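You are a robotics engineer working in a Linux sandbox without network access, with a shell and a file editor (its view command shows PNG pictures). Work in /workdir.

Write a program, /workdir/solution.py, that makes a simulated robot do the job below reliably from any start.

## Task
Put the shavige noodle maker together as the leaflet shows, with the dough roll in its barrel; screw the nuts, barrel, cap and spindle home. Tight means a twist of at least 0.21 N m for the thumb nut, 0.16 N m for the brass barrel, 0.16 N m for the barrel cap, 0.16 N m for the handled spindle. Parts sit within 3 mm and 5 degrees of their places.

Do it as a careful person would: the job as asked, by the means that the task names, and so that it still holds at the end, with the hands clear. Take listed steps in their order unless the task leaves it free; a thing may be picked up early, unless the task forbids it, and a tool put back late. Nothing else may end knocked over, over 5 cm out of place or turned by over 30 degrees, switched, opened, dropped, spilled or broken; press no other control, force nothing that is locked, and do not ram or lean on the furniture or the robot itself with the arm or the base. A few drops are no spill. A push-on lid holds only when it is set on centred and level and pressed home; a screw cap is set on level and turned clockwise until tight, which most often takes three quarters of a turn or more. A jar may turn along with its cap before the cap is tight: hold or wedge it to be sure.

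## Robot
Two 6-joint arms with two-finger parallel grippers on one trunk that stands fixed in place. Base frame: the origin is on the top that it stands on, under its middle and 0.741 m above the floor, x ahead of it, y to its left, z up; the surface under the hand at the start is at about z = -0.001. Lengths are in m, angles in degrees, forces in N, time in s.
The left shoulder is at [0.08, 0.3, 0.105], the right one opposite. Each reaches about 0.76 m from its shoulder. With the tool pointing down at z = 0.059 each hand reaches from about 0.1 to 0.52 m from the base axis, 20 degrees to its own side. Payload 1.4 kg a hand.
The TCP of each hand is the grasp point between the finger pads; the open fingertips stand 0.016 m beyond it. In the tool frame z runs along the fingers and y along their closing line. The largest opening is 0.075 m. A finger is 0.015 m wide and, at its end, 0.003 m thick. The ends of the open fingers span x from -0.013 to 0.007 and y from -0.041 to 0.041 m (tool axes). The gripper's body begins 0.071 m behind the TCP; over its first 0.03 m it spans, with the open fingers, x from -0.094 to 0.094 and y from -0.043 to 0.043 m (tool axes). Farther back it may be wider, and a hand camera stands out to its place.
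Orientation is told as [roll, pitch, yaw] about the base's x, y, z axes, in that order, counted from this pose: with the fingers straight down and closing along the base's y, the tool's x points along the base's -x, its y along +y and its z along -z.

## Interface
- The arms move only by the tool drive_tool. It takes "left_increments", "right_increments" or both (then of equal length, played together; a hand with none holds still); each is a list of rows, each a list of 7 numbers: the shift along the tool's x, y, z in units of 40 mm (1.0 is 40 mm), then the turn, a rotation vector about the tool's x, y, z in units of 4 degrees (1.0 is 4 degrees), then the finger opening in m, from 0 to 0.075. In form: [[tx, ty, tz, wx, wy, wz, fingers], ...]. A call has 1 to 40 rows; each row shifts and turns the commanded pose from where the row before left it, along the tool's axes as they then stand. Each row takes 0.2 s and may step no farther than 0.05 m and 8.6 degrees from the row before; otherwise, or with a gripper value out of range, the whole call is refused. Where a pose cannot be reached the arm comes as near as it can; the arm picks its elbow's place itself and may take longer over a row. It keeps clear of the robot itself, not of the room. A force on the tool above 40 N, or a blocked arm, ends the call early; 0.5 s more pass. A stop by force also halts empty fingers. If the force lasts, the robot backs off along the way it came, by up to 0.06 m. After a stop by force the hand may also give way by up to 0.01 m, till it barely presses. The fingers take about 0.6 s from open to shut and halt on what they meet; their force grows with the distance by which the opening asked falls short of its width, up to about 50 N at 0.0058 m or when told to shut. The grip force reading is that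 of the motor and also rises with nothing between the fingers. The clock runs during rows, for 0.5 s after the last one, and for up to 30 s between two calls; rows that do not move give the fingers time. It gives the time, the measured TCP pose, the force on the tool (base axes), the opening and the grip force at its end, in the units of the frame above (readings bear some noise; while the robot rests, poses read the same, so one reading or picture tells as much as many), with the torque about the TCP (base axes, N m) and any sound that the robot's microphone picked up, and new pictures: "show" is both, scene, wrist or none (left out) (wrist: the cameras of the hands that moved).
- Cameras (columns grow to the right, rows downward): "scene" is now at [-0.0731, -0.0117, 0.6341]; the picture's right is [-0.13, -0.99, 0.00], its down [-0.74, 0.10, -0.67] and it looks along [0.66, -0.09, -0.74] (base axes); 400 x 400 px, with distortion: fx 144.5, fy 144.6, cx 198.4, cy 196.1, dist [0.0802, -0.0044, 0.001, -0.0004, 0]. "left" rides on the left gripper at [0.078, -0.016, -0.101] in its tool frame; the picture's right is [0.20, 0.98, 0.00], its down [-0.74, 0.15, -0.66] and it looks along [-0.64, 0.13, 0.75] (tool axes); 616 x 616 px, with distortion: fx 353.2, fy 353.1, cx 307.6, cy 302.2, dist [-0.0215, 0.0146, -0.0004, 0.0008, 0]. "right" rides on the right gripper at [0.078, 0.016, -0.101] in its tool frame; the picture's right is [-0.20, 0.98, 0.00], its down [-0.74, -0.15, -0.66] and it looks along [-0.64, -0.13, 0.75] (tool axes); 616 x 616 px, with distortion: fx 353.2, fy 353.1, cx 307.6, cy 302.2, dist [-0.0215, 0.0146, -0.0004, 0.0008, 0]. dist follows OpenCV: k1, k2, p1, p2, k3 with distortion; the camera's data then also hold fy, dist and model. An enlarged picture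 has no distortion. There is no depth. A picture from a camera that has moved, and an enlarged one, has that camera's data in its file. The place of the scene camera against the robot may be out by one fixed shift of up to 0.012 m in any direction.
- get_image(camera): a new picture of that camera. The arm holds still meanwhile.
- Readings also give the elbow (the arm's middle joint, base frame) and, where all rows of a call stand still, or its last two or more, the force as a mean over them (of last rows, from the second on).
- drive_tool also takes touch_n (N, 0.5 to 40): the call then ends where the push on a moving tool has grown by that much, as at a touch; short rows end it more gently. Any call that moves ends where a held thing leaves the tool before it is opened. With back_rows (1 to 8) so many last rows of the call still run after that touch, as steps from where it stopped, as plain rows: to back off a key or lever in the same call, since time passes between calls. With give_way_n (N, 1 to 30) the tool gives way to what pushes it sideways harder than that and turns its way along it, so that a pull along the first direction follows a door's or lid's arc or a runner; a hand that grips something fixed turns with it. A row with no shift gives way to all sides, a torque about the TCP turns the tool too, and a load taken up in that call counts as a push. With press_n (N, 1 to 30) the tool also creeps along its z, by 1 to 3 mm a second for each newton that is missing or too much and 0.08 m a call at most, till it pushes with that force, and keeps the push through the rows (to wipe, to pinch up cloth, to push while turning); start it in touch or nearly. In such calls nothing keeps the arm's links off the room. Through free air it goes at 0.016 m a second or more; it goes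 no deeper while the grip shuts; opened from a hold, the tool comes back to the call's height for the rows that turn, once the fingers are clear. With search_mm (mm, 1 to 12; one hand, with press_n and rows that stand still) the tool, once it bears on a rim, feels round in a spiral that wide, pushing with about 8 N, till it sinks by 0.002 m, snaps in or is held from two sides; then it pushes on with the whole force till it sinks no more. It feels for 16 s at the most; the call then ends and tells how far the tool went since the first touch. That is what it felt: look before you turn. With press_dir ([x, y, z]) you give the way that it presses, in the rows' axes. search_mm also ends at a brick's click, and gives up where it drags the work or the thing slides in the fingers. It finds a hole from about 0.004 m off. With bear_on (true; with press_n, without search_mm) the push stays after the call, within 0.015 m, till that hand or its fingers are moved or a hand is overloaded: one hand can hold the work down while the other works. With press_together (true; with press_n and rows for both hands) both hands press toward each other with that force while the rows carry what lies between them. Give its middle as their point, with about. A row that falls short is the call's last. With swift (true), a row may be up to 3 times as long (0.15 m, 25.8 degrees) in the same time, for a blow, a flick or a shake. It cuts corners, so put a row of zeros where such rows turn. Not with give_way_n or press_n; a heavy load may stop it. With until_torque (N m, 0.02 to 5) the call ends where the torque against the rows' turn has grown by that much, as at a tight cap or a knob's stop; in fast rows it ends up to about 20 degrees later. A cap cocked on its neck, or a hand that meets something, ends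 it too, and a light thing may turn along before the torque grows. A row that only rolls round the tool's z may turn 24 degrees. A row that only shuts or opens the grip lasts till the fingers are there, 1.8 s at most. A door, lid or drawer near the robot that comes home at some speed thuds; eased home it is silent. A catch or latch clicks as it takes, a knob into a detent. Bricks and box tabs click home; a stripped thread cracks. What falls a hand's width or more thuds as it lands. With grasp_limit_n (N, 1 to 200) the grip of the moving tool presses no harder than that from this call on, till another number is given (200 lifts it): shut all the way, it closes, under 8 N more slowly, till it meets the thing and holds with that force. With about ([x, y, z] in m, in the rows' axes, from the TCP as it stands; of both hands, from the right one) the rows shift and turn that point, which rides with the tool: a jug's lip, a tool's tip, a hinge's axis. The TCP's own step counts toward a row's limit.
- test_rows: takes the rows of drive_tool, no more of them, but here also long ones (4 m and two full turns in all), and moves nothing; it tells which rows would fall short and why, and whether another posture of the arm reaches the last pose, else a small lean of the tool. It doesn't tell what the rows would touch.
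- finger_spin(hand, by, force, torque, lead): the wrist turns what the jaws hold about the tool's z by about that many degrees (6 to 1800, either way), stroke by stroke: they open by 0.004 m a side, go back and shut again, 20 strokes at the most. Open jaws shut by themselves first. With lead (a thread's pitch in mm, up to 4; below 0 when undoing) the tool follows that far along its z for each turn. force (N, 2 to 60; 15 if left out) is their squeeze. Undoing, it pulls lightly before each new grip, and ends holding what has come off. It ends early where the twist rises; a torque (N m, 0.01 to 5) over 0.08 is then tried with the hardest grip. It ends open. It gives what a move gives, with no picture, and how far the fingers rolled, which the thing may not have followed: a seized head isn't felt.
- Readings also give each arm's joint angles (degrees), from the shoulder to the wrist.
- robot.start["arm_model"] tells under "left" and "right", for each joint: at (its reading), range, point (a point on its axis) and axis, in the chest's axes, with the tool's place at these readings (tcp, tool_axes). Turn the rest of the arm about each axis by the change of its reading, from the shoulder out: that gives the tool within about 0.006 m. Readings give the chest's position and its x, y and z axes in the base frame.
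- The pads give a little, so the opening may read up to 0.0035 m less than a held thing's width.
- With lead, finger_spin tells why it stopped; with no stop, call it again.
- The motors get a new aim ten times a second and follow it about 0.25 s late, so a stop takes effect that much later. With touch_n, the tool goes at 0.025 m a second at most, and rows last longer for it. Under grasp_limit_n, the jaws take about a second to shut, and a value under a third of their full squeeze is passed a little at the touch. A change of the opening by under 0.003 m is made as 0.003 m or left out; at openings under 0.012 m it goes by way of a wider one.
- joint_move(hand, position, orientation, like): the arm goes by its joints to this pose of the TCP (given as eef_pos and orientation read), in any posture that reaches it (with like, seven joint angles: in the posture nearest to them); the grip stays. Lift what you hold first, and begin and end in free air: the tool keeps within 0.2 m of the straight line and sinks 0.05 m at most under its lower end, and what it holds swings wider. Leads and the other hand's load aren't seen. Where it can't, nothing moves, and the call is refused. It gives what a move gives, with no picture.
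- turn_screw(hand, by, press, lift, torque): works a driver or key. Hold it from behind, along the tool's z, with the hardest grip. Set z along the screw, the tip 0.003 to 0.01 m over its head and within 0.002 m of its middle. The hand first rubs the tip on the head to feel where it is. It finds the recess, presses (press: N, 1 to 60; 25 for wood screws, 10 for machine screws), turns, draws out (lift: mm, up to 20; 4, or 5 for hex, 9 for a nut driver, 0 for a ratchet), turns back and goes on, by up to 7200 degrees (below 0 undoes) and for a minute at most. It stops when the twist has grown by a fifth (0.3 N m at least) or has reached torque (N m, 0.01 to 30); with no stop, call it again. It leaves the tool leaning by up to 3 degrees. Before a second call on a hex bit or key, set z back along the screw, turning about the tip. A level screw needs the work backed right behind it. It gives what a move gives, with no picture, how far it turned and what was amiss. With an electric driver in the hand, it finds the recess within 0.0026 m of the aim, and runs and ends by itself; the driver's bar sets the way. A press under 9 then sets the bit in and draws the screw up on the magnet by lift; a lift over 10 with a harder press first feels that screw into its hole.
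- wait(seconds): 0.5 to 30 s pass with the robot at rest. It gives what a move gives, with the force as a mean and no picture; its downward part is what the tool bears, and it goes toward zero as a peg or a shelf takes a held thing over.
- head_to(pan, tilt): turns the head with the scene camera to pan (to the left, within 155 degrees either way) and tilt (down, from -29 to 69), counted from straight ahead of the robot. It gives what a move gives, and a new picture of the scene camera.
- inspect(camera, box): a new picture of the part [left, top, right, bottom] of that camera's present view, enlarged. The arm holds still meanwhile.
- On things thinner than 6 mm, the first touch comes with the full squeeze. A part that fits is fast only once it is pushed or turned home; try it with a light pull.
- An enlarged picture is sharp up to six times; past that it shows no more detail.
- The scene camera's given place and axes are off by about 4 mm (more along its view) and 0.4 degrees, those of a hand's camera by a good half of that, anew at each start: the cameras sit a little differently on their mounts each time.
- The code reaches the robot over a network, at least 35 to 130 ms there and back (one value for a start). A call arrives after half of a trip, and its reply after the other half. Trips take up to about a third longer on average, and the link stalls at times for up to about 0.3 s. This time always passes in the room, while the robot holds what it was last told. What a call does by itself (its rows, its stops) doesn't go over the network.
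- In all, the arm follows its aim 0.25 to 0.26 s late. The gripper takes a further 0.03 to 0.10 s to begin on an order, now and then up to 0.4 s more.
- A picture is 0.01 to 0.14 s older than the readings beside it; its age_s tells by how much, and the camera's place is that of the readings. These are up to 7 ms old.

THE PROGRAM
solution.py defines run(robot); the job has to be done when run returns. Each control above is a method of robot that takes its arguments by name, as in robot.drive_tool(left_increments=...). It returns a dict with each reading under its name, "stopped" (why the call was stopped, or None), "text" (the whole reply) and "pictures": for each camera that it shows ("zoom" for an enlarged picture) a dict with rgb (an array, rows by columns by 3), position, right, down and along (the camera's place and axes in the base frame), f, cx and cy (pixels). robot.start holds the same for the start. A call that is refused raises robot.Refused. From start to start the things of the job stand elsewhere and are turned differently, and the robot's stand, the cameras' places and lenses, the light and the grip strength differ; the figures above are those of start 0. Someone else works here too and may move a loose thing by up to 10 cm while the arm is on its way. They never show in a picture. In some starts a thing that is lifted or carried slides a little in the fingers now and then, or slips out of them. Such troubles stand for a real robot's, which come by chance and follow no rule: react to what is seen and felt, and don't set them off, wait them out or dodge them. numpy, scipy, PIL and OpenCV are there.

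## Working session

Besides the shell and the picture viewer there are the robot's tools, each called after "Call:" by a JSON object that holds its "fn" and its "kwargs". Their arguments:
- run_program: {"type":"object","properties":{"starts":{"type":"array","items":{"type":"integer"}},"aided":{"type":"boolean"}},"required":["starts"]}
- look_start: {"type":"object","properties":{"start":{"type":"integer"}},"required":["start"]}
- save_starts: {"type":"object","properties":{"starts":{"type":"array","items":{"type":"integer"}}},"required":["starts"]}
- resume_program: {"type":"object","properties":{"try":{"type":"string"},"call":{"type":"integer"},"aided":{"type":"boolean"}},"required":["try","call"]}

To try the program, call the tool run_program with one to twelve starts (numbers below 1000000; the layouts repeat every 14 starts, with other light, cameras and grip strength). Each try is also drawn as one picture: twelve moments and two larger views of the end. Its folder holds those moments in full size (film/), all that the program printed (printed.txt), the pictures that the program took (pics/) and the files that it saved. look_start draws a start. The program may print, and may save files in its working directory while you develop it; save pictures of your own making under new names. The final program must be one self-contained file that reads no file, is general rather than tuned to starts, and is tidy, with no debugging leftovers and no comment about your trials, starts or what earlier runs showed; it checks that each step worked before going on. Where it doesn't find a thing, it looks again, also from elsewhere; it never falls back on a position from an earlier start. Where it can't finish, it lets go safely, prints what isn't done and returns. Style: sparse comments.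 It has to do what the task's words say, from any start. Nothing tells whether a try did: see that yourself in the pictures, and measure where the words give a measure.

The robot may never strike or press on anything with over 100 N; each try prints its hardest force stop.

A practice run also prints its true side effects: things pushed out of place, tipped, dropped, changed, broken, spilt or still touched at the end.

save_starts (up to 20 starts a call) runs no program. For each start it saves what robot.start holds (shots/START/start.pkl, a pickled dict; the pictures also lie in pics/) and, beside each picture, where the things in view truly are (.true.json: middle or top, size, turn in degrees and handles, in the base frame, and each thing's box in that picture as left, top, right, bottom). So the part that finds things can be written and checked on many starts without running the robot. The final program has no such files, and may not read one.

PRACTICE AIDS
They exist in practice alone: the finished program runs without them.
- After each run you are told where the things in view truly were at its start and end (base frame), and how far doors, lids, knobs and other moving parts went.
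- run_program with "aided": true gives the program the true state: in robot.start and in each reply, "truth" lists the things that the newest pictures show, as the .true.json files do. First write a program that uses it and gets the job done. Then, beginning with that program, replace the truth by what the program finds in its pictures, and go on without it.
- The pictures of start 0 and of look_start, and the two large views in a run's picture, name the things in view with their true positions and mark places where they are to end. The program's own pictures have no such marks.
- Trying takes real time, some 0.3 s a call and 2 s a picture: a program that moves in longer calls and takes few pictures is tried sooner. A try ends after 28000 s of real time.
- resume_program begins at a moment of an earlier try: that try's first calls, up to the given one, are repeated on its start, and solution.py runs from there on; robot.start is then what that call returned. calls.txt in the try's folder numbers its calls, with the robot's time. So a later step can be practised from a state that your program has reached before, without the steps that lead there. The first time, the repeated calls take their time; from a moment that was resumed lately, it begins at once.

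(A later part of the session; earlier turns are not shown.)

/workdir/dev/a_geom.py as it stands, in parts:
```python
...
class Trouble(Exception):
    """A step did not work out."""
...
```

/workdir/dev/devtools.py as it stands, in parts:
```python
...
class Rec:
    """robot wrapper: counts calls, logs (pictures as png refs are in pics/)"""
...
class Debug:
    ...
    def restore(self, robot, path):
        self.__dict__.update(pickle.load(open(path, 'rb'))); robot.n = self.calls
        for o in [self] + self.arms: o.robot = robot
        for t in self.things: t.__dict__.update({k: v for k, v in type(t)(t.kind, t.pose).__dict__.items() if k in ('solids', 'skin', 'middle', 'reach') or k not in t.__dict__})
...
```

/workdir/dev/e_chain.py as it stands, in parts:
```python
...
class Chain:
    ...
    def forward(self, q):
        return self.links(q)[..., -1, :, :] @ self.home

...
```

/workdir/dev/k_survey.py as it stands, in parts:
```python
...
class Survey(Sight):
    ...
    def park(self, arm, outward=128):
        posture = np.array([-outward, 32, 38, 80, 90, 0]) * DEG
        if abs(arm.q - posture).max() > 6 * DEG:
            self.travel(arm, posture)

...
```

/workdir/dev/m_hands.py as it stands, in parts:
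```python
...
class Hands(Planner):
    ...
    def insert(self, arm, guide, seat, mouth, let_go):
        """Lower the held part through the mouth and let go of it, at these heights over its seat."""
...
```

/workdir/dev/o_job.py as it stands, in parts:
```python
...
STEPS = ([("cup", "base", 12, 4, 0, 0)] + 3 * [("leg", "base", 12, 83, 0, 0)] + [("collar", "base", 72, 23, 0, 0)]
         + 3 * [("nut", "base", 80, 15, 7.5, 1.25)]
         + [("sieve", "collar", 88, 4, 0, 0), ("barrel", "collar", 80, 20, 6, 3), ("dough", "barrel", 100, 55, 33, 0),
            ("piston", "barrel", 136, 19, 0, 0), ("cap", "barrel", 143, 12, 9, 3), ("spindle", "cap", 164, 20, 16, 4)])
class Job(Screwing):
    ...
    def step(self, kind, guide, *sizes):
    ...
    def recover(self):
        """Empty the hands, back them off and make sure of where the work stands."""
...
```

```bash
cd /workdir && cat dev/n_screw.py dev/o_job.py tools/sol_dev.py dev/devtools.py
```

```text
from m_hands import *

# Squeeze for running a thread down (N) and the twist that it is tightened with (N m).
THREADS = {"nut": (25, 0.46), "barrel": (20, 0.6), "cap": (15, 0.6), "spindle": (50, 0.6)}
TURN = 2 * np.pi


class Arc:
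    """A hand that turns about an upright axis, between two headings."""

    def __init__(self, arm, band, lean, low, high):
        self.arm, self.band, self.lean, self.low, self.high = arm, band, lean, low, high
        self.pivot, self.opening = None, min(band[2] * MM + GAP + 2 * MM, OPEN)

    @property
    def yaw(self):
        middle = (self.low + self.high) / 2
        return middle + wrap(heading(np.cross(self.arm.tool[:3, 1], Z)) - middle)

    def tool(self, yaw):
        return shifted(grasp(self.band, yaw, self.lean), self.pivot)

    def sweep(self, end, pace, pitch=0.0, **options):
        start = self.yaw
        yaws = np.linspace(start, end, int(abs(end - start) / (5 * DEG)) + 2)[1:]
        tools = shifted(self.tool(yaws), np.outer((yaws - start) / TURN * pitch, Z))
        stopped = self.arm.follow(self.arm.chain.inverse(tools), pace, not pitch, **options)
        self.pivot = self.pivot + (self.yaw - start) / TURN * pitch * Z
        return stopped

    def strain(self, goal):
        """Wind the hand on by small steps against a thread that is home; gives the largest twist."""
        arm, start, most = self.arm, self.yaw, 0.0
        for yaw in np.arange(start - 4 * DEG, max(start - 34 * DEG, self.low - DEG), -4 * DEG):
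            arm.follow([arm.chain.inverse(self.tool(yaw))], free=False)
            most = max(most, (arm.torque + np.cross(arm.tool[:3, 3] - self.pivot, arm.force))[2])
            if most > goal:
                break
        return most


class Screwing(Hands):
    """Running the threads down and tightening them."""

    def gauge(self, arm, part, guide, spin):
        """Measure a part on the work; tells whether it shows there."""
        place = inv(self.base.pose) @ part.pose
        view = self.look(arm, around([part, guide], 0.012))
        self.track_work(guide, view, 2.5)
        part.pose, spin = self.base.pose @ place, spin * (part.kind == "spindle")
        guesses = part.pose @ frame(R=rot(np.outer(np.arange(-spin, spin + 1, 6) * DEG, Z)))
        fit = self.match(part, view, spread((1.2, 1.2, 4), (2, 2, 4 * (part.kind in PERIODS))), guesses)
        self.debug("gauge", view, [part], fit)
        part.sure = fit.score > 0.35
        if part.sure:
            part.pose = fit.pose
        return part.sure

    def arcs(self, part, seat):
        """For each arm and lean, the longest run of headings over which the hand can turn about the part."""
        band, arcs = BANDS[part.kind][0], []
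        for arm in self.arms:
            yaws = heading(seat[:3, 3] - arm.chain.points[0]) + np.arange(-130, 131, 5) * DEG
            for lean in np.arange(0, 51, 5) * DEG:
                arc, able = Arc(arm, band, lean, 0, 0), np.ones(len(yaws), bool)
                for arc.pivot in (seat[:3, 3], part.pose[:3, 3]):
                    q = arm.chain.inverse(arc.tool(yaws))
                    able &= arm.chain.margin(q - arm.offsets) > 4 * DEG
                    able[able] = self.clearance(arm, q[able], arm.hull.hand(arc.opening), [part], True) > 1.5 * MM
                runs, count = ndimage.label(able)
                if count:
                    arc.low, arc.high = yaws[runs == np.bincount(runs[able]).argmax()][[0, -1]]
                if arc.high - arc.low > 70 * DEG:
                    arcs.append(arc)
        if not arcs:
            raise Trouble("no hand can turn the %s" % part.kind)
        return arcs

    def embrace(self, arc, yaw, part, guide, seat):
        """Set the open fingers around a part on the work."""
        arm, place = arc.arm, apply(inv(self.base.pose), np.r_[seat[:2, 3], part.pose[2, 3]])
        self.make_way(arm)
        arm.opening = arc.opening
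        self.travel(arm, self.escape(arm, arc.tool(yaw), 3)[-1])
        self.track_work(guide, self.look(arm, around([part, guide], 0.012)), 2.5)
        arc.pivot = apply(self.base.pose, place)
        self.close_in(arm, arc.tool(yaw), 3)

    def tighten(self, arc, kind, pitch):
        """One slow stroke with the hardest grip; tells whether the thread took the full twist."""
        arc.arm.shut(50)
        while arc.yaw > arc.low + 15 * DEG and arc.sweep(arc.low + 10 * DEG, 0.7, pitch, until_torque=0.25):
            twist = arc.strain(THREADS[kind][1])
            self.log("strain", kind, twist, arc.yaw / DEG)
            if twist > 0.8 * THREADS[kind][1]:
                return True
        return False

    def wind(self, part, guide, seat, pitch, height):
        """Screw a round part home, stroke by stroke."""
        arc = max(self.arcs(part, seat), key=lambda a: a.high - a.low - a.lean)
        arm, left, tight = arc.arm, height / pitch * TURN, False
        self.log("wind", part.kind, arm.side, arc.lean / DEG, arc.low / DEG, arc.high / DEG)
        self.embrace(arc, (arc.low + arc.high) / 2, part, guide, seat)
        while not tight and left > -TURN:
            arc.sweep(arc.high, 3, swift=True)
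            if left > 70 * DEG:
                arm.shut(THREADS[part.kind][0])
                if arc.sweep(max(arc.low, arc.high - left + 45 * DEG), 2.5, pitch, swift=True, until_torque=0.2):
                    tight = self.tighten(arc, part.kind, pitch)
            else:
                tight = self.tighten(arc, part.kind, pitch)
            left -= max(arc.high - arc.yaw, 20 * DEG)
            self.log("stroke", left / DEG, arm.width / MM, (apply(arm.tool, PAD) - arc.pivot) / MM, arm.force, arm.torque)
            if not -5 < arm.width / MM - arc.band[2] < 3:
                raise Trouble("the fingers lost the %s" % part.kind)
            arm.open(arc.opening)
            part.pose[2, 3] = arc.pivot[2]
        self.withdraw(arm)
        return arm, tight

    def crank(self, arm, part, pitch, turn):
        """Push the spindle's handle round with the shut fingers, till it stiffens or has turned that far."""
        pivot, handle = part.pose[:3, 3].copy(), heading(part.pose[:3, 0])
        outward = heading(pivot - arm.chain.points[0])
        first = outward + wrap(handle + 90 * DEG - outward, np.pi) + np.pi

        def tools(angles, lean):
            axes, sunk = grip_axes(outward, lean), np.maximum(first - angles - 70 * DEG, 0) / TURN * pitch
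            return frame(pivot + np.c_[0.04 * np.cos(angles), 0.04 * np.sin(angles), 0.062 - sunk] - axes @ PAD, axes)

        marks = first - turn - 70 * DEG + np.r_[1980:150:-30, 150:-1:-12.5] * DEG
        marks = np.r_[first, marks[marks < first - 25 * DEG]]
        lean = next((lean for lean in np.arange(30, 56, 5) * DEG
                     if arm.chain.margin(arm.chain.inverse(tools(marks, lean)) - arm.offsets).min() > 4 * DEG), 60 * DEG)
        arm.opening = 0.0
        self.close_in(arm, tools(marks, lean)[0], 3)
        for start, end in zip(marks, marks[1:]):
            arm.follow(arm.chain.inverse(tools(np.linspace(start, end, 4)[1:], lean)), 0.4, False)
            lag = wrap(heading(apply(arm.tool, PAD) - pivot) - end)
            done = max(first - end - lag - 70 * DEG, 0)
            part.pose = frame(pivot - Z * done / TURN * pitch, rot(Z * (handle - done)))
            self.log("crank", done / DEG, lag / DEG, arm.force)
            if lag > 15 * DEG:
                break
        arm.follow(arm.chain.inverse(tools(end + lag + np.array([10, 25]) * DEG, lean)), 0.4)
        self.withdraw(arm)

    def wrench(self, part, guide, seat, pitch):
        """Tighten the spindle with the fingers astride its handle."""
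        def grip(arc):
            handle = arc.low + 25 * DEG + (heading(part.pose[:3, 0]) - arc.low - 25 * DEG) % np.pi
            return min(handle - 5 * DEG, arc.high), handle - arc.high

        arc = min(self.arcs(part, seat), key=lambda a: a.lean + max(grip(a)[1], 0) + max(70 * DEG + a.low - grip(a)[0], 0))
        yaw, askew = grip(arc)
        self.log("wrench", arc.arm.side, arc.lean / DEG, arc.low / DEG, arc.high / DEG, yaw / DEG, askew / DEG)
        if askew > 62 * DEG:
            return None, False
        arc.opening = OPEN
        self.embrace(arc, yaw, part, guide, seat)
        tight = self.tighten(arc, "spindle", pitch)
        askew = np.arcsin(np.clip((arc.arm.width - 0.019) / 0.03, 0, 0.8))
        part.pose = frame(arc.pivot, rot(Z * (arc.yaw + askew)))
        self.log("wrenched", tight, arc.yaw / DEG, arc.arm.width / MM)
        arc.arm.open(OPEN)
        self.withdraw(arc.arm)
        return arc.arm, tight

    def screw(self, arm, part, guide, place, pitch):
        tight = False
        for attempt in range(7):
            seat = self.base.pose @ place
            height = part.pose[2, 3] - seat[2, 3]
            self.log("height", height / MM)
            if tight and height < 2.2 * MM:
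                return
            if part.kind != "spindle":
                arm, tight = self.wind(part, guide, seat, pitch, height)
            elif height > 3 * MM or attempt % 2 == 0:
                self.crank(arm, part, pitch, max(height / pitch * TURN, 110 * DEG))
            else:
                turner, tight = self.wrench(part, guide, seat, pitch)
                arm = turner or arm
            if not self.gauge(arm, part, guide, 90):
                break
        raise Trouble("the %s does not screw home" % part.kind)
from n_screw import *

# In the leaflet's order: the part, the one it is sighted against, the height of its seat over the base,
# the heights over that seat at which it enters and is let go, and the pitch of its thread (mm).
STEPS = ([("cup", "base", 12, 4, 0, 0)] + 3 * [("leg", "base", 12, 83, 0, 0)] + [("collar", "base", 72, 23, 0, 0)]
         + 3 * [("nut", "base", 80, 15, 7.5, 1.25)]
         + [("sieve", "collar", 88, 4, 0, 0), ("barrel", "collar", 80, 20, 6, 3), ("dough", "barrel", 100, 55, 33, 0),
            ("piston", "barrel", 136, 19, 0, 0), ("cap", "barrel", 143, 12, 9, 3), ("spindle", "cap", 164, 20, 16, 4)])


class Job(Screwing):
    """The whole assembly, step by step."""

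    def __init__(self, robot):
        super().__init__(robot)
        self.done, self.part, self.place = 0, None, None

    def prepare(self):
        """Find the base, calibrate the arms on it and find the parts."""
        for _ in range(2):
            self.things, self.built, self.sightings, self.scene_fix = list(self.plates), [], [], np.eye(4)
            self.take_stock(self.overview(), ["base"])
            self.map_clutter()
            self.seek(["base"], afresh=False)
            self.sight_base(None, self.plan, spread(8, 2))
            for arm in self.arms:
                self.make_way(arm)
                self.calibrate(arm)
            if all(arm.ready for arm in self.arms):
                break
        self.things = self.plates + self.built
        self.plan.pose, self.plan.table = self.scene_fix @ self.plan.pose, self.table
        self.take_stock(self.plan, LOOKS)
        self.map_clutter()
        self.seek(BANDS, afresh=False)

    def goal(self, kind, seat, mouth, let_go):
        poses = shifted(seat, Z * (let_go + 3 * MM)) @ spins(120 if kind == "collar" else 10)
        station = self.station(kind, poses, mouth + 0.007 - let_go, [self.part])
        if kind == "spindle":
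            outward = np.array([heading(seat[:3, 3] - arm.chain.points[0]) for arm in self.arms])
            askew = wrap(heading(poses[:, :3, 0].T) - outward[:, None] - 25 * DEG, np.pi)
            twisted = np.max([np.roll(station.costs, k, 1) for k in range(4)], 0)
            return Station(poses, twisted + (askew[..., None] / (30 * DEG)) ** 4)
        return station

    def fetch(self, kind, height, mouth, let_go):
        """Get a part into a hand that can fit it, and choose its place on the base; gives the arm."""
        self.place = None
        for _ in range(7):
            for thing in [t for t in self.things if not t.sure and t not in self.built]:
                self.lose(thing)
            self.seek([kind], self.refuted[-1].centre if self.refuted else None)
            parts = [t for t in self.things if t.kind == kind and t not in self.built]
            seats = [self.base.pose @ shifted(T, Z * height) for T in (STUDS if LOOKS[kind][0] > 1 else [np.eye(4)])]
            seats = [s for s in seats if all(norm(t.pose[:3, 3] - s[:3, 3]) > 0.02 for t in self.built if t.kind == kind)]
            starts, goals = [self.rest(p, p.pose) for p in parts], [self.goal(kind, s, mouth, let_go) for s in seats]
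            costs = np.minimum([[(start.best + goal.best).min() for goal in goals] for start in starts], 50)
            i, j = min(zip(*linear_sum_assignment(costs)), key=lambda ij: (parts[ij[0]] is not self.part, costs[ij]))
            side, hold, station = self.next_move(parts[i], starts[i], goals[j])
            arm, self.part, parts[i].pose = self.arms[side], parts[i], starts[i].pose(side, hold)
            self.pick(arm, self.part, hold)
            if station is goals[j]:
                self.place = inv(self.base.pose) @ shifted(station.pose(side, hold), -Z * (let_go + 3 * MM))
                return arm
            self.set_down(arm, station.pose(side, hold))
        raise Trouble("the %s does not come to hand" % kind)

    def off_seat(self):
        return inv(self.base.pose @ self.place) @ self.part.pose

    def confirm(self, arm, guide, rest):
        """Gives the arm that sees the part in its place, at most that high over its seat; looks twice if need be."""
        part, expected = self.part, inv(self.base.pose) @ self.part.pose
        for slant in (50 * DEG, 25 * DEG):
            arm = arm or self.hover(part.centre, slant)
            part.pose = self.base.pose @ expected
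            if arm and self.gauge(arm, part, guide, 90):
                off, loose = self.off_seat(), 3 if part in self.built or part.kind == "dough" else 1
                self.log("off seat", part.kind, off[:3, 3] / MM, tilt(off) / DEG)
                if max(norm(off[:2, 3]), off[2, 3] - rest) < 2.5 * MM * loose and tilt(off) < 4 * DEG * loose:
                    return arm
            arm = None
        return None

    def step(self, kind, guide, *sizes):
        height, mouth, let_go, pitch = np.multiply(sizes, MM)
        guide, rest, arm = next(t for t in self.built if t.kind == guide), let_go * (pitch > 0), None
        self.shift(self.built, self.level())
        if self.place is not None and norm(self.off_seat()[:2, 3]) < 0.02:
            if self.part not in self.built:
                self.part.pose = self.base.pose @ shifted(self.place, Z * rest)
            arm = self.confirm(None, guide, rest)
        del self.built[self.done + 1:]
        if not arm:
            arm = self.fetch(kind, height, mouth, let_go)
            self.insert(arm, guide, self.base.pose @ self.place, mouth, let_go)
            self.part.pose = self.base.pose @ shifted(self.place, Z * rest)
            arm = self.confirm(arm, guide, rest)
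            if not arm:
                self.place = None
                raise Trouble("the %s does not sit right" % kind)
            self.part.pose[2, 3] += rest - pitch / 12 * (kind == "spindle") - self.off_seat()[2, 3]
        self.built.append(self.part)
        if pitch:
            self.screw(arm, self.part, guide, self.place, pitch)
        if kind != "spindle":
            self.part.pose = self.base.pose @ self.place
        self.done, self.part, self.place, self.shunned = self.done + 1, None, None, []

    def put_away(self, arm):
        part, side = arm.load, self.arms.index(arm)
        for tilts in ((0, 90) if part.kind != "spindle" else (90,), (0, 180)):
            station = min(self.stops(part, tilts), key=lambda s: s.best[side, part.hold] + 3 * tilt(s.poses[0]))
            if station.best[side, part.hold] < np.inf:
                return self.set_down(arm, station.pose(side, part.hold))
        raise Trouble("there is no place to put the %s down" % part.kind)

    def find_work(self):
        """Look for the base, with all that is on it, from above."""
        plan = self.glance(self.base.pose[:3, 3])
        if plan:
            solids = [Group(t.solids, inv(self.base.pose) @ t.pose) for t in self.built]
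            guesses = self.level() @ frame(R=rot(np.outer(np.arange(-56, 57, 8) * DEG, Z)))
            fit = locate(solids, guesses, spread((40, 40, 1), (0.3, 0.3, 4)), [plan], keep=6)
            self.log("work", fit.score, gap(self.base.pose, fit.pose) / TWIST)
            if fit.score > 0.4:
                self.shift(self.built, fit.pose)

    def recover(self):
        """Empty the hands, back them off and make sure of where the work stands."""
        for arm in self.arms:
            if arm.load and not grips(arm, arm.load, arm.load.width):
                arm.unload()
            if arm.gape and not arm.load:
                arm.open(arm.gape)
            if self.clearance(arm, arm.q[None], self.hand(arm), [arm.load]) < 0.01:
                self.withdraw(arm)
            if arm.load:
                self.put_away(arm)
        if self.built and not self.base.sure:
            self.find_work()

    def persist(self, tries, action, *args):
        for attempt in range(1, tries + 1):
            try:
                if attempt > 1:
                    self.recover()
                return action(*args)
            except (Trouble, self.robot.Refused) as trouble:
                self.log("TROUBLE", trouble)
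                if attempt == tries:
                    raise

    def raise_hands(self):
        for arm in self.arms:
            over = arm.chain.points[0] * (1, 1, 0) + (0.32, 0, 0.27)
            arm.follow([arm.chain.inverse(frame(over, grip_axes(0, 35 * DEG)))])

    def clear_hands(self):
        for arm in self.arms:
            if arm.load or arm.gape:
                raise Trouble("the %s hand still holds on" % arm.side)
            self.park(arm)

    def assemble(self):
        self.persist(2, self.raise_hands)
        self.persist(3, self.prepare)
        self.save("0")
        for step in STEPS:
            self.log("STEP", self.done, step[0])
            self.persist(7, self.step, *step)
            self.save(str(self.done))


def run(robot):
    job = Job(robot)
    for stage in (job.assemble, lambda: job.persist(4, job.clear_hands)):
        try:
            stage()
        except (Trouble, robot.Refused) as trouble:
            print("Stopped: %s." % trouble)
    if job.done < len(STEPS):
        print("Not done: %s." % ", ".join(step[0] for step in STEPS[job.done:]))
    else:
        print("The noodle maker is put together.")
import sys, traceback; sys.path.insert(0,'/workdir/dev')
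import o_job
from o_job import *
from devtools import *
class E(Job,Debug): pass
def run(robot):
    t=time.time(); o_job.Job=E; r=Rec(robot)
    try: o_job.run(r)
    except Exception as x:
        open('log.txt','a').write(traceback.format_exc()); print('CRASH',repr(x)[:150])
    for l in open('log.txt'):
        if 'TROUBLE' in l: print(l.strip()[:110])
import os, time, pickle
from d_vision import *
np.set_printoptions(precision=2, suppress=True, linewidth=200)
U = np.r_[[MM] * 3, [DEG] * 3]


class Rec:
    """robot wrapper: counts calls, logs (pictures as png refs are in pics/)"""
    def __init__(s, robot):
        s.r = robot; s.start = robot.start; s.Refused = robot.Refused; s.n = 0; s.t = 0; s.truth = []; s.real = 0; s.last = robot.start
        s.f = open('calls.log', 'w')
    def __getattr__(s, n):
        if n.startswith('__'): raise AttributeError(n)
        def f(**k):
            s.n += 1; t = time.time()
            r = getattr(s.r, n)(**k); s.real += time.time() - t
            s.t = r.get('time', s.t); s.truth = r.get('truth') or s.truth; s.last = r
            extra = [l for l in r['text'].split('\n') if not l.startswith(('time', 'left_', 'right_', 'chest', 'head', 'left joints', 'right joints', 'truth'))]
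            print(s.n, s.t, n, {a: (len(b) if a.endswith('increments') else b) for a, b in k.items()}, r.get('stopped'), ' | '.join(extra)[:300], file=s.f, flush=True)
            return r
        return f


def overlay(view, bodies, sz=420, gamma=.7):
    ls = [Outline(s, T, view, 7) for s, T in bodies]; px = np.vstack([l.pixels for l in ls] + [np.zeros((0, 2))])
    H, W = view.rgb.shape[:2]; s = sz / max(W, H)
    im = cv2.resize((255 * (view.rgb / 255.) ** gamma).astype(np.uint8), None, fx=s, fy=s, interpolation=cv2.INTER_AREA)
    for l, c in zip(ls, [(255, 0, 0), (0, 255, 0), (0, 255, 255), (255, 0, 255)] * 20):
        for u in (l.pixels + .5) * s - .5: cv2.circle(im, tuple(np.round(u * 16).astype(int)), 9, c, -1, cv2.LINE_AA, 4)
    return im


class Debug:
    def log(self, *a):
        with open('log.txt', 'a') as f:
            print('%d %.0fs' % (self.robot.n, self.robot.t), *[round(float(x), 2) if isinstance(x, (float, np.floating)) else x for x in a], file=f)
    def debug(self, tag, view, things, fit):
        os.makedirs('dbg', exist_ok=True)
        first = things[0]; rel = [(t.kind, inv(first.pose) @ t.pose) for t in things]
        others = [(t.kind, t.pose) for t in self.things if t not in things and norm(t.pose[:3, 3] - first.pose[:3, 3]) < .2]
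        name = 'dbg/%04d_%s_%s' % (self.robot.n, tag, first.kind)
        self.log('  ', tag, first.kind, 'score %.2f seen %.2f' % (fit.score, fit.seen), gap(first.pose, fit.pose) / U)
        pickle.dump(dict(jpg=cv2.imencode('.jpg', view.rgb, [cv2.IMWRITE_JPEG_QUALITY, 97, cv2.IMWRITE_JPEG_SAMPLING_FACTOR, cv2.IMWRITE_JPEG_SAMPLING_FACTOR_444])[1], f=view.f, centre=view.centre, pose=view.pose,
                         screens=[T for _, T in view.screens], rel=rel, others=others, guess=first.pose, fit=fit.pose, score=fit.score, truth=self.robot.truth), open(name + '.pkl', 'wb'))
    def save(self, name):
        r = self.robot; self.log('SAVE', name)
        for o in [self] + self.arms: o.robot = None
        self.calls = r.n
        pickle.dump(self.__dict__, open('state_%s.pkl' % name, 'wb'))
        for o in [self] + self.arms: o.robot = r
    def restore(self, robot, path):
        self.__dict__.update(pickle.load(open(path, 'rb'))); robot.n = self.calls
        for o in [self] + self.arms: o.robot = robot
        for t in self.things: t.__dict__.update({k: v for k, v in type(t)(t.kind, t.pose).__dict__.items() if k in ('solids', 'skin', 'middle', 'reach') or k not in t.__dict__})
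    def debug_plan(self, plan):
        os.makedirs('dbg', exist_ok=True); im = plan.rgb.copy()
        for t in self.things:
            for u in Outline(t.solids, t.pose, plan, 4).pixels.round().astype(int): im[u[1], u[0]] = (255, 0, 0)
        r, c = np.nonzero(plan.valid[::8, ::8]); cv2.imwrite('dbg/%04d_plan.jpg' % self.robot.n, im[r.min() * 8:r.max() * 8, c.min() * 8:c.max() * 8, ::-1])
        pickle.dump((cv2.imencode('.jpg', plan.rgb, [cv2.IMWRITE_JPEG_QUALITY, 97, cv2.IMWRITE_JPEG_SAMPLING_FACTOR, cv2.IMWRITE_JPEG_SAMPLING_FACTOR_444])[1], plan.f, plan.table, plan.pose, np.packbits(plan.valid), [(t.kind, t.pose) for t in self.things]), open('dbg/%04d.plan' % self.robot.n, 'wb'))
```

```bash
cd /workdir/runs/036_start7 && ls && sed -n 270,292p calls.log | cut -c1-330 && echo ... && sed -n 312,322p calls.log | cut -c1-330; grep -n -E "^(26[5-9]|27|28|29|3[0-2])[0-9]* " log.txt | awk '$1+0>0' | awk -F: '{split($2,a," "); if (a[1]>=265 && a[1]<=325) print}' | cut -c1-220
```

```text
calls.log
calls.txt
dbg
film
film.png
log.txt
pics
printed.txt
solution.py
state_0.pkl
state_1.pkl
state_2.pkl
state_3.pkl
state_4.pkl
state_5.pkl
state_6.pkl
state_7.pkl
270 450.6 drive_tool {'left_increments': 1} None 
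271 452.0 drive_tool {'left_increments': 4} None 
272 452.0 inspect {'camera': 'left', 'box': [6, 2, 363, 359]} None 1.71 times; it has an f, cx and cy of its own
273 455.0 joint_move {'hand': 'left', 'position': [0.295646325365305, 0.022363577929552913, 0.14377812001129694], 'orientation': [-1.6966587749441926, -1.3586317231228957, -0.5662203730505697], 'like': [44.8, 26.2, 0.0, 67.8, 83.9, 89.7, 44.1]} None 
274 463.0 drive_tool {'left_increments': 37} None 
275 471.8 drive_tool {'right_increments': 40} None 
276 473.6 drive_tool {'right_increments': 6} None 
277 473.6 inspect {'camera': 'right', 'box': [212, 149, 351, 288]} None 4.41 times; it has an f, cx and cy of its own
278 475.5 drive_tool {'right_increments': 6} None 
279 475.5 inspect {'camera': 'right', 'box': [233, 236, 346, 349]} None 5.44 times; it has an f, cx and cy of its own
280 476.4 drive_tool {'right_increments': 1} None 
281 477.3 drive_tool {'right_increments': 1} None 
282 478.1 drive_tool {'right_increments': 1} None 
283 478.9 drive_tool {'right_increments': 1} None 
284 481.0 drive_tool {'right_increments': 1, 'grasp_limit_n': 25} None 
285 482.0 drive_tool {'right_increments': 1} None 
286 483.4 drive_tool {'right_increments': 4} None 
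287 492.1 drive_tool {'right_increments': 40} None 
288 494.4 drive_tool {'right_increments': 7} None 
289 501.5 drive_tool {'left_increments': 32} None 
290 501.5 inspect {'camera': 'left', 'box': [0, 0, 616, 616]} None 0.99 times; it has an f, cx and cy of its own
291 512.1 drive_tool {'left_increments': 32} None 
292 512.1 inspect {'camera': 'scene', 'box': [68, 90, 134, 156]} None 6.27 times; it has an f, cx and cy of its own
...
312 512.1 inspect {'camera': 'scene', 'box': [61, 242, 127, 308]} None 6.31 times; it has an f, cx and cy of its own
313 512.1 inspect {'camera': 'scene', 'box': [112, 234, 179, 301]} None 6.10 times; it has an f, cx and cy of its own
314 512.1 inspect {'camera': 'scene', 'box': [196, 225, 262, 291]} None 6.14 times; it has an f, cx and cy of its own
315 512.1 inspect {'camera': 'scene', 'box': [239, 221, 306, 288]} None 6.13 times; it has an f, cx and cy of its own
316 522.8 drive_tool {'left_increments': 39} None 
317 522.8 inspect {'camera': 'scene', 'box': [0, 244, 67, 310]} None 6.41 times; it has an f, cx and cy of its own
318 531.4 drive_tool {'left_increments': 39} None 
319 539.8 drive_tool {'right_increments': 39} None 
320 540.6 joint_move {'hand': 'right', 'position': [0.3510006965999658, 0.014800698885662818, 0.23280049187591373], 'orientation': [1.8999999999999995, -26.500000000000007, 43.4], 'like': [46.8, 28.1, 0.0, 44.9, 80.5, 89.6, 3.0]} None 
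321 549.0 drive_tool {'right_increments': 39} None 
322 555.8 drive_tool {'left_increments': 31} None 
247:269 450s strain nut 0.53 4.26
248:269 450s stroke -18.62 26.0 [ 0.42 -0.74  9.26] [-0.9  1.3  0.1] [0.16 0.   0.53]
249:272 452s    target base score 0.80 seen 0.50 [-0.16 -2.05  0.98 -0.21 -0.12 -0.23]
250:272 452s    gauge nut score 0.86 seen 1.00 [ 0.06  0.11  0.23  0.47  0.07 -0.  ]
251:272 452s height 0.17
252:272 452s SAVE 6
253:272 452s STEP 6 nut
254:272 452s move nut goal 1 lean 15.0 27.0 cost 0.9 0.23 0.41 0.0
255:277 474s    check nut score 0.89 seen 1.00 [-0.61 -0.07 -0.78 -0.06  0.15 -0.  ]
256:279 476s    check nut score 0.15 seen 0.76 [ 5.93 -2.38  0.84  1.4   1.1  -0.  ]
257:279 476s miss [ 8.93  1.57  3.24  1.08  0.39 -0.91]
258:280 476s miss [ 7.63  0.29  3.57  0.2  -0.67 -0.62]
259:281 477s miss [ 5.57  0.94  3.18 -0.08 -1.28 -0.28]
260:282 478s miss [ 6.11 -0.17  1.91  0.29  0.47 -0.33]
261:284 481s shut 15.7
262:284 481s TROUBLE the fingers did not close on the nut
263:319 540s TROUBLE the right arm did not get where it was sent
```

```bash
cd /workdir/runs/036_start7 && sed -n 272,282p calls.txt | cut -c1-600; ls /workdir/runs | tail -20; df -h /workdir | tail -1
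```

```text
272 452.1 s inspect
273 455.0 s joint_move
274 463.0 s drive_tool
275 471.8 s drive_tool
276 473.6 s drive_tool
277 473.7 s inspect
278 475.5 s drive_tool
279 475.6 s inspect
280 476.4 s drive_tool
281 477.3 s drive_tool
282 478.1 s drive_tool
031_start11
031_start12
031_start13
031_start7
031_start8
031_start9
032_start0
032_start10
032_start2
032_start7
033_start10
033_start2
034_start10
035_start10
036_start0
036_start10
036_start2
036_start4
036_start5
036_start7
/dev/vda        252G   12G   70G  14% /
```

```bash
cd /workdir && cp -r dev bak/dev_ctx7a && cat >> dev/devtools.py <<'EOF'


def watch(Arm):
    """log aim - motors after every send"""
    send = Arm.send
    def spy(self, aims, **o):
        try: return send(self, aims, **o)
        finally:
            if hasattr(self.robot, 'f'):
                a = np.asarray(aims)[-1]
                print('    lag', (a - self.motors) / DEG, gap(self.chain.forward(self.motors), self.chain.forward(a)) / U, 'q', (self.motors / DEG).round(), 'F', self.force, file=self.robot.f, flush=True)
    Arm.send = spy
EOF
sed -i 's/^class E(Job,Debug): pass/class E(Job,Debug): pass\nwatch(Arm)/' tools/sol_dev.py
cat > solution.py <<'EOF'
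import sys, traceback; sys.path.insert(0,'/workdir/dev')
from o_job import *
from devtools import *
class E(Job,Debug): pass
watch(Arm)
def run(robot):
    e=E.__new__(E); r=Rec(robot); e.restore(r,'../036_start7/state_6.pkl')
    orig=r.r.drive_tool
    class W:
        def __getattr__(s,n): return getattr(robot,n)
        def drive_tool(s,**k):
            if len(next(iter(k.values())))>30:
                t=robot.test_rows(**k); print('    TEST',t['text'][:400].replace('\n',' | '),file=r.f)
            x=orig(**k); print('    RD',x['right_eef_pos'],x['right_orientation'],x['right_joint angles'],file=r.f); return x
    r.r=W()
    try: e.step(*STEPS[6])
    except Trouble as t: print(t)
    try: e.recover(); e.park(e.arms[1]); e.park(e.arms[1],-45)
    except Trouble as t: print(t)
E.insert=lambda *a: (_ for _ in ()).throw(Trouble('enough'))
EOF
```

```text
(no output)
```

Call:
{"fn": "resume_program", "kwargs": {"try": "036_start7", "call": 272}}

```text
start 7: the program ran to its end; ended at 503 s after 21 calls; force stops 0; side effects: none; picture: runs/037_start7/film.png
truly, at the start (base frame, m): steel catch cup middle [0.142, -0.109, 0.009], turned 3.0 degrees; teak leg middle [0.161, 0.021, 0.024], turned 36.0 degrees; teak leg middle [0.234, 0.156, 0.024], turned -38.0 degrees; teak leg middle [0.202, -0.123, 0.024], turned 86.0 degrees; three-armed collar middle [0.389, 0.185, 0.004], turned -48.0 degrees; noodle sieve middle [0.376, -0.274, 0.0], turned 32.0 degrees; steamed dough roll middle [0.482, -0.058, 0.012], turned 60.0 degrees; thumb nut middle [0.198, 0.098, 0.002], turned -78.0 degrees; thumb nut middle [0.134, 0.246, 0.002], turned -115.0 degrees; thumb nut middle [0.056, 0.124, 0.002], turned 172.0 degrees; brass barrel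 middle [0.286, -0.172, 0.032], turned 86.0 degrees; barrel cap middle [0.274, -0.257, 0.015], turned -161.0 degrees; handled spindle middle [0.497, -0.364, 0.004], turned -87.0 degrees; window cup lid middle [0.404, 0.362, 0.004], turned 91.0 degrees; masoor dal cup middle [0.324, 0.361, 0.014], turned 91.0 degrees; spindle holder middle [0.506, -0.308, 0.012], turned 104.0 degrees
truly, at the end (base frame, m): steel catch cup middle [0.333, -0.033, 0.021], turned -117.0 degrees; teak leg middle [0.399, -0.033, 0.036], turned 6.0 degrees; teak leg middle [0.299, 0.023, 0.036], turned -50.0 degrees; teak leg middle [0.3, -0.091, 0.036], turned 86.0 degrees; three-armed collar middle [0.349, -0.033, 0.076], turned -90.0 degrees; noodle sieve middle [0.376, -0.274, 0.0], turned 32.0 degrees; steamed dough roll middle [0.482, -0.058, 0.012], turned 60.0 degrees; thumb nut middle [0.194, 0.098, 0.007], turned -110.0 degrees; thumb nut middle [0.134, 0.246, 0.002], turned -115.0 degrees; thumb nut middle [0.299, 0.023, 0.082], turned 149.0 degrees; brass barrel middle [0.286, -0.172, 0.032], turned 86.0 degrees; barrel cap middle [0.274, -0.257, 0.015], turned -161.0 degrees; handled spindle middle [0.497, -0.364, 0.004], turned -87.0 degrees; press base middle [0.333, -0.034, 0.042], turned -90.0 degrees; leaflet middle [0.641, -0.034, 0.127], turned -90.0 degrees; blue saucer middle [0.459, -0.193, -0.004], turned 91.0 degrees
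the fingers did not close on the nut
```

```bash
cd /workdir/runs/037_start7 && cut -c1-260 calls.log; cat log.txt; ls dbg
```

```text
273 455.1 joint_move {'hand': 'left', 'position': [0.295646325365305, 0.022363577929552913, 0.14377812001129694], 'orientation': [-1.6966587749441926, -1.3586317231228957, -0.5662203730505697], 'like': [44.8, 26.2, 0.0, 67.8, 83.9, 89.7, 44.1]} None 
    TEST every row is in reach
    RD [-0.204, -0.6424, 0.2419] [1.3, -26.6, -130.5] [-127.9, 31.8, 0.0, 36.3, 85.2, 89.9, 2.4]
274 463.2 drive_tool {'left_increments': 37} None 
    lag [-0.2   0.65 -1.1  -0.05  0.1  -0.57] [-3.97  1.2   0.78  0.14  0.61 -0.22] q [-128.   32.   38.   78.   91.   -2.] F [-4.3  6.6  6. ]
    TEST every row is in reach
    RD [0.2756, 0.041, 0.1607] [2.3, -25.3, 56.0] [56.8, 15.6, 0.0, 79.7, 59.4, 88.1, 0.7]
275 472.0 drive_tool {'right_increments': 40} None 
    RD [0.1927, 0.0753, 0.0569] [1.8, -10.5, 69.0] [69.8, 28.9, 0.0, 82.8, 57.7, 88.4, 0.8]
276 473.7 drive_tool {'right_increments': 6} None 
    lag [-1.34  0.83 -2.14  1.24 -0.47 -0.38] [ 9.3   1.26  3.99  0.22  0.33 -0.88] q [70. 29. 83. 58. 88.  1.] F [-0.2 -0.8  2.3]
277 473.7 inspect {'camera': 'right', 'box': [213, 151, 352, 290]} None 4.41 times; it has an f, cx and cy of its own
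    RD [0.1982, 0.075, 0.0132] [1.3, -10.4, 68.3] [69.2, 31.5, 0.0, 89.0, 49.1, 88.9, 0.9]
278 475.7 drive_tool {'right_increments': 6} None 
    lag [-1.46  0.72 -0.3  -0.71 -1.12 -0.16] [ 7.96  0.78 -3.3   0.68  0.88 -1.09] q [69. 32. 89. 49. 89.  1.] F [1.9 3.3 9. ]
279 475.7 inspect {'camera': 'right', 'box': [234, 235, 347, 348]} None 5.44 times; it has an f, cx and cy of its own
    RD [0.2018, 0.0801, 0.0132] [2.6, -11.8, 67.5] [68.5, 31.5, 0.0, 89.1, 47.6, 87.6, 1.0]
280 476.6 drive_tool {'right_increments': 1} None 
    lag [-1.8   0.04 -1.19  0.49 -0.62 -0.01] [11.92  0.13  5.12  0.87  0.29 -1.65] q [68. 32. 89. 48. 88.  1.] F [0.3 3.6 5.5]
    RD [0.2031, 0.0799, 0.0137] [3.3, -11.8, 67.0] [68.0, 31.5, 0.0, 88.9, 47.7, 86.9, 1.0]
281 477.4 drive_tool {'right_increments': 1} None 
    lag [-2.13 -0.02 -1.83  1.69  0.69 -0.73] [17.45 -4.01  8.01 -0.13 -0.84 -1.56] q [68. 32. 89. 48. 87.  1.] F [-2.1  1.   2.4]
    RD [0.2001, 0.0772, 0.0142] [1.7, -11.0, 67.8] [68.9, 31.4, 0.0, 88.9, 48.6, 88.5, 1.1]
282 478.1 drive_tool {'right_increments': 1} None 
    lag [-0.9   0.06 -2.41  1.96  0.76 -0.1 ] [ 9.65  1.27  9.94  0.1  -0.86 -0.94] q [69. 31. 89. 49. 89.  1.] F [-2.7 -8.3 -0.9]
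    RD [0.2021, 0.0789, 0.018] [1.9, -11.3, 67.3] [68.6, 31.5, 0.0, 88.0, 49.3, 88.4, 1.3]
283 478.9 drive_tool {'right_increments': 1} None 
    lag [-1.59  0.03 -2.1   1.62  0.15 -0.23] [12.61 -0.28  8.94  0.37 -0.36 -1.39] q [69. 31. 88. 49. 88.  1.] F [-1.3 -0.9  0.8]
    RD [0.2024, 0.079, 0.0181] [1.7, -11.3, 67.1] [68.6, 31.5, 0.0, 87.9, 49.3, 88.6, 1.5]
284 481.1 drive_tool {'right_increments': 1, 'grasp_limit_n': 25} None 
    lag [-1.63 -0.01 -2.01  1.57 -0.1  -0.47] [12.31 -0.38  8.84  0.44 -0.18 -1.15] q [69. 31. 88. 49. 89.  2.] F [-1.  -3.7 -0.7]
    RD [0.2026, 0.0789, 0.0181] [1.7, -11.3, 67.1] [68.6, 31.5, 0.0, 87.9, 49.3, 88.6, 1.5]
285 482.1 drive_tool {'right_increments': 1} None 
    lag [-1.6  -0.   -2.02  1.57 -0.09 -0.44] [12.11 -0.28  8.83  0.44 -0.18 -1.15] q [69. 31. 88. 49. 89.  1.] F [-1.8 -1.3  0.7]
    RD [0.1938, 0.0764, 0.056] [1.8, -10.0, 68.0] [69.6, 29.8, 0.0, 81.7, 58.5, 88.4, 1.6]
286 483.4 drive_tool {'right_increments': 4} None 
    lag [-1.18 -1.23 -2.61  1.97  0.02 -0.37] [ 9.5   1.59 19.79  1.74 -0.76 -0.79] q [70. 30. 82. 58. 88.  2.] F [ 1.7 -0.2 -3. ]
    TEST every row is in reach
    RD [-0.0361, -0.7184, 0.2353] [0.6, -26.9, -105.4] [-103.0, 28.2, 0.0, 44.1, 80.9, 90.5, 2.2]
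287 492.1 drive_tool {'right_increments': 40} None 
    RD [-0.2055, -0.642, 0.2425] [1.1, -26.7, -130.3] [-128.0, 32.0, 0.0, 35.9, 85.4, 89.9, 2.0]
288 494.1 drive_tool {'right_increments': 6} None 
    lag [-0.48  0.14  0.62  0.52  0.26  0.79] [-1.21  4.43 -4.61  0.96 -0.89 -1.29] q [-128.   32.   36.   85.   90.    2.] F [-2.9 -6.8  5.3]
    TEST every row is in reach
    RD [0.3505, 0.0156, 0.2348] [2.3, -26.6, 43.3] [46.8, 28.2, 0.0, 44.1, 80.9, 89.3, 3.1]
289 502.9 drive_tool {'right_increments': 39} None 
    lag [-1.23  2.43 -5.91  3.04 -0.07 -0.28] [ 8.84 -4.03  7.97  0.29 -0.36 -0.94] q [47. 28. 44. 81. 89.  3.] F [-6.2 -6.1 -7.7]
272 0s move nut goal 1 lean 15.0 27.0 cost 0.9 0.23 0.41 0.0
277 474s    check nut score 0.89 seen 1.00 [ 0.31 -0.63 -1.   -0.07  0.2  -0.  ]
279 476s    check nut score 0.14 seen 0.83 [ 2.64 -2.77 -0.04 -0.55 -0.68 -0.  ]
279 476s miss [ 8.82  1.55  3.08  0.98  0.41 -1.04]
280 477s miss [ 5.26 -3.3   2.85 -0.78 -0.28 -0.64]
281 477s miss [ 3.81 -3.07  2.46 -1.08 -0.88 -0.33]
282 478s miss [ 5.32  0.17  2.42  0.26  0.15 -0.43]
284 481s shut 16.0
0277_check_nut.pkl
0279_check_nut.pkl
```

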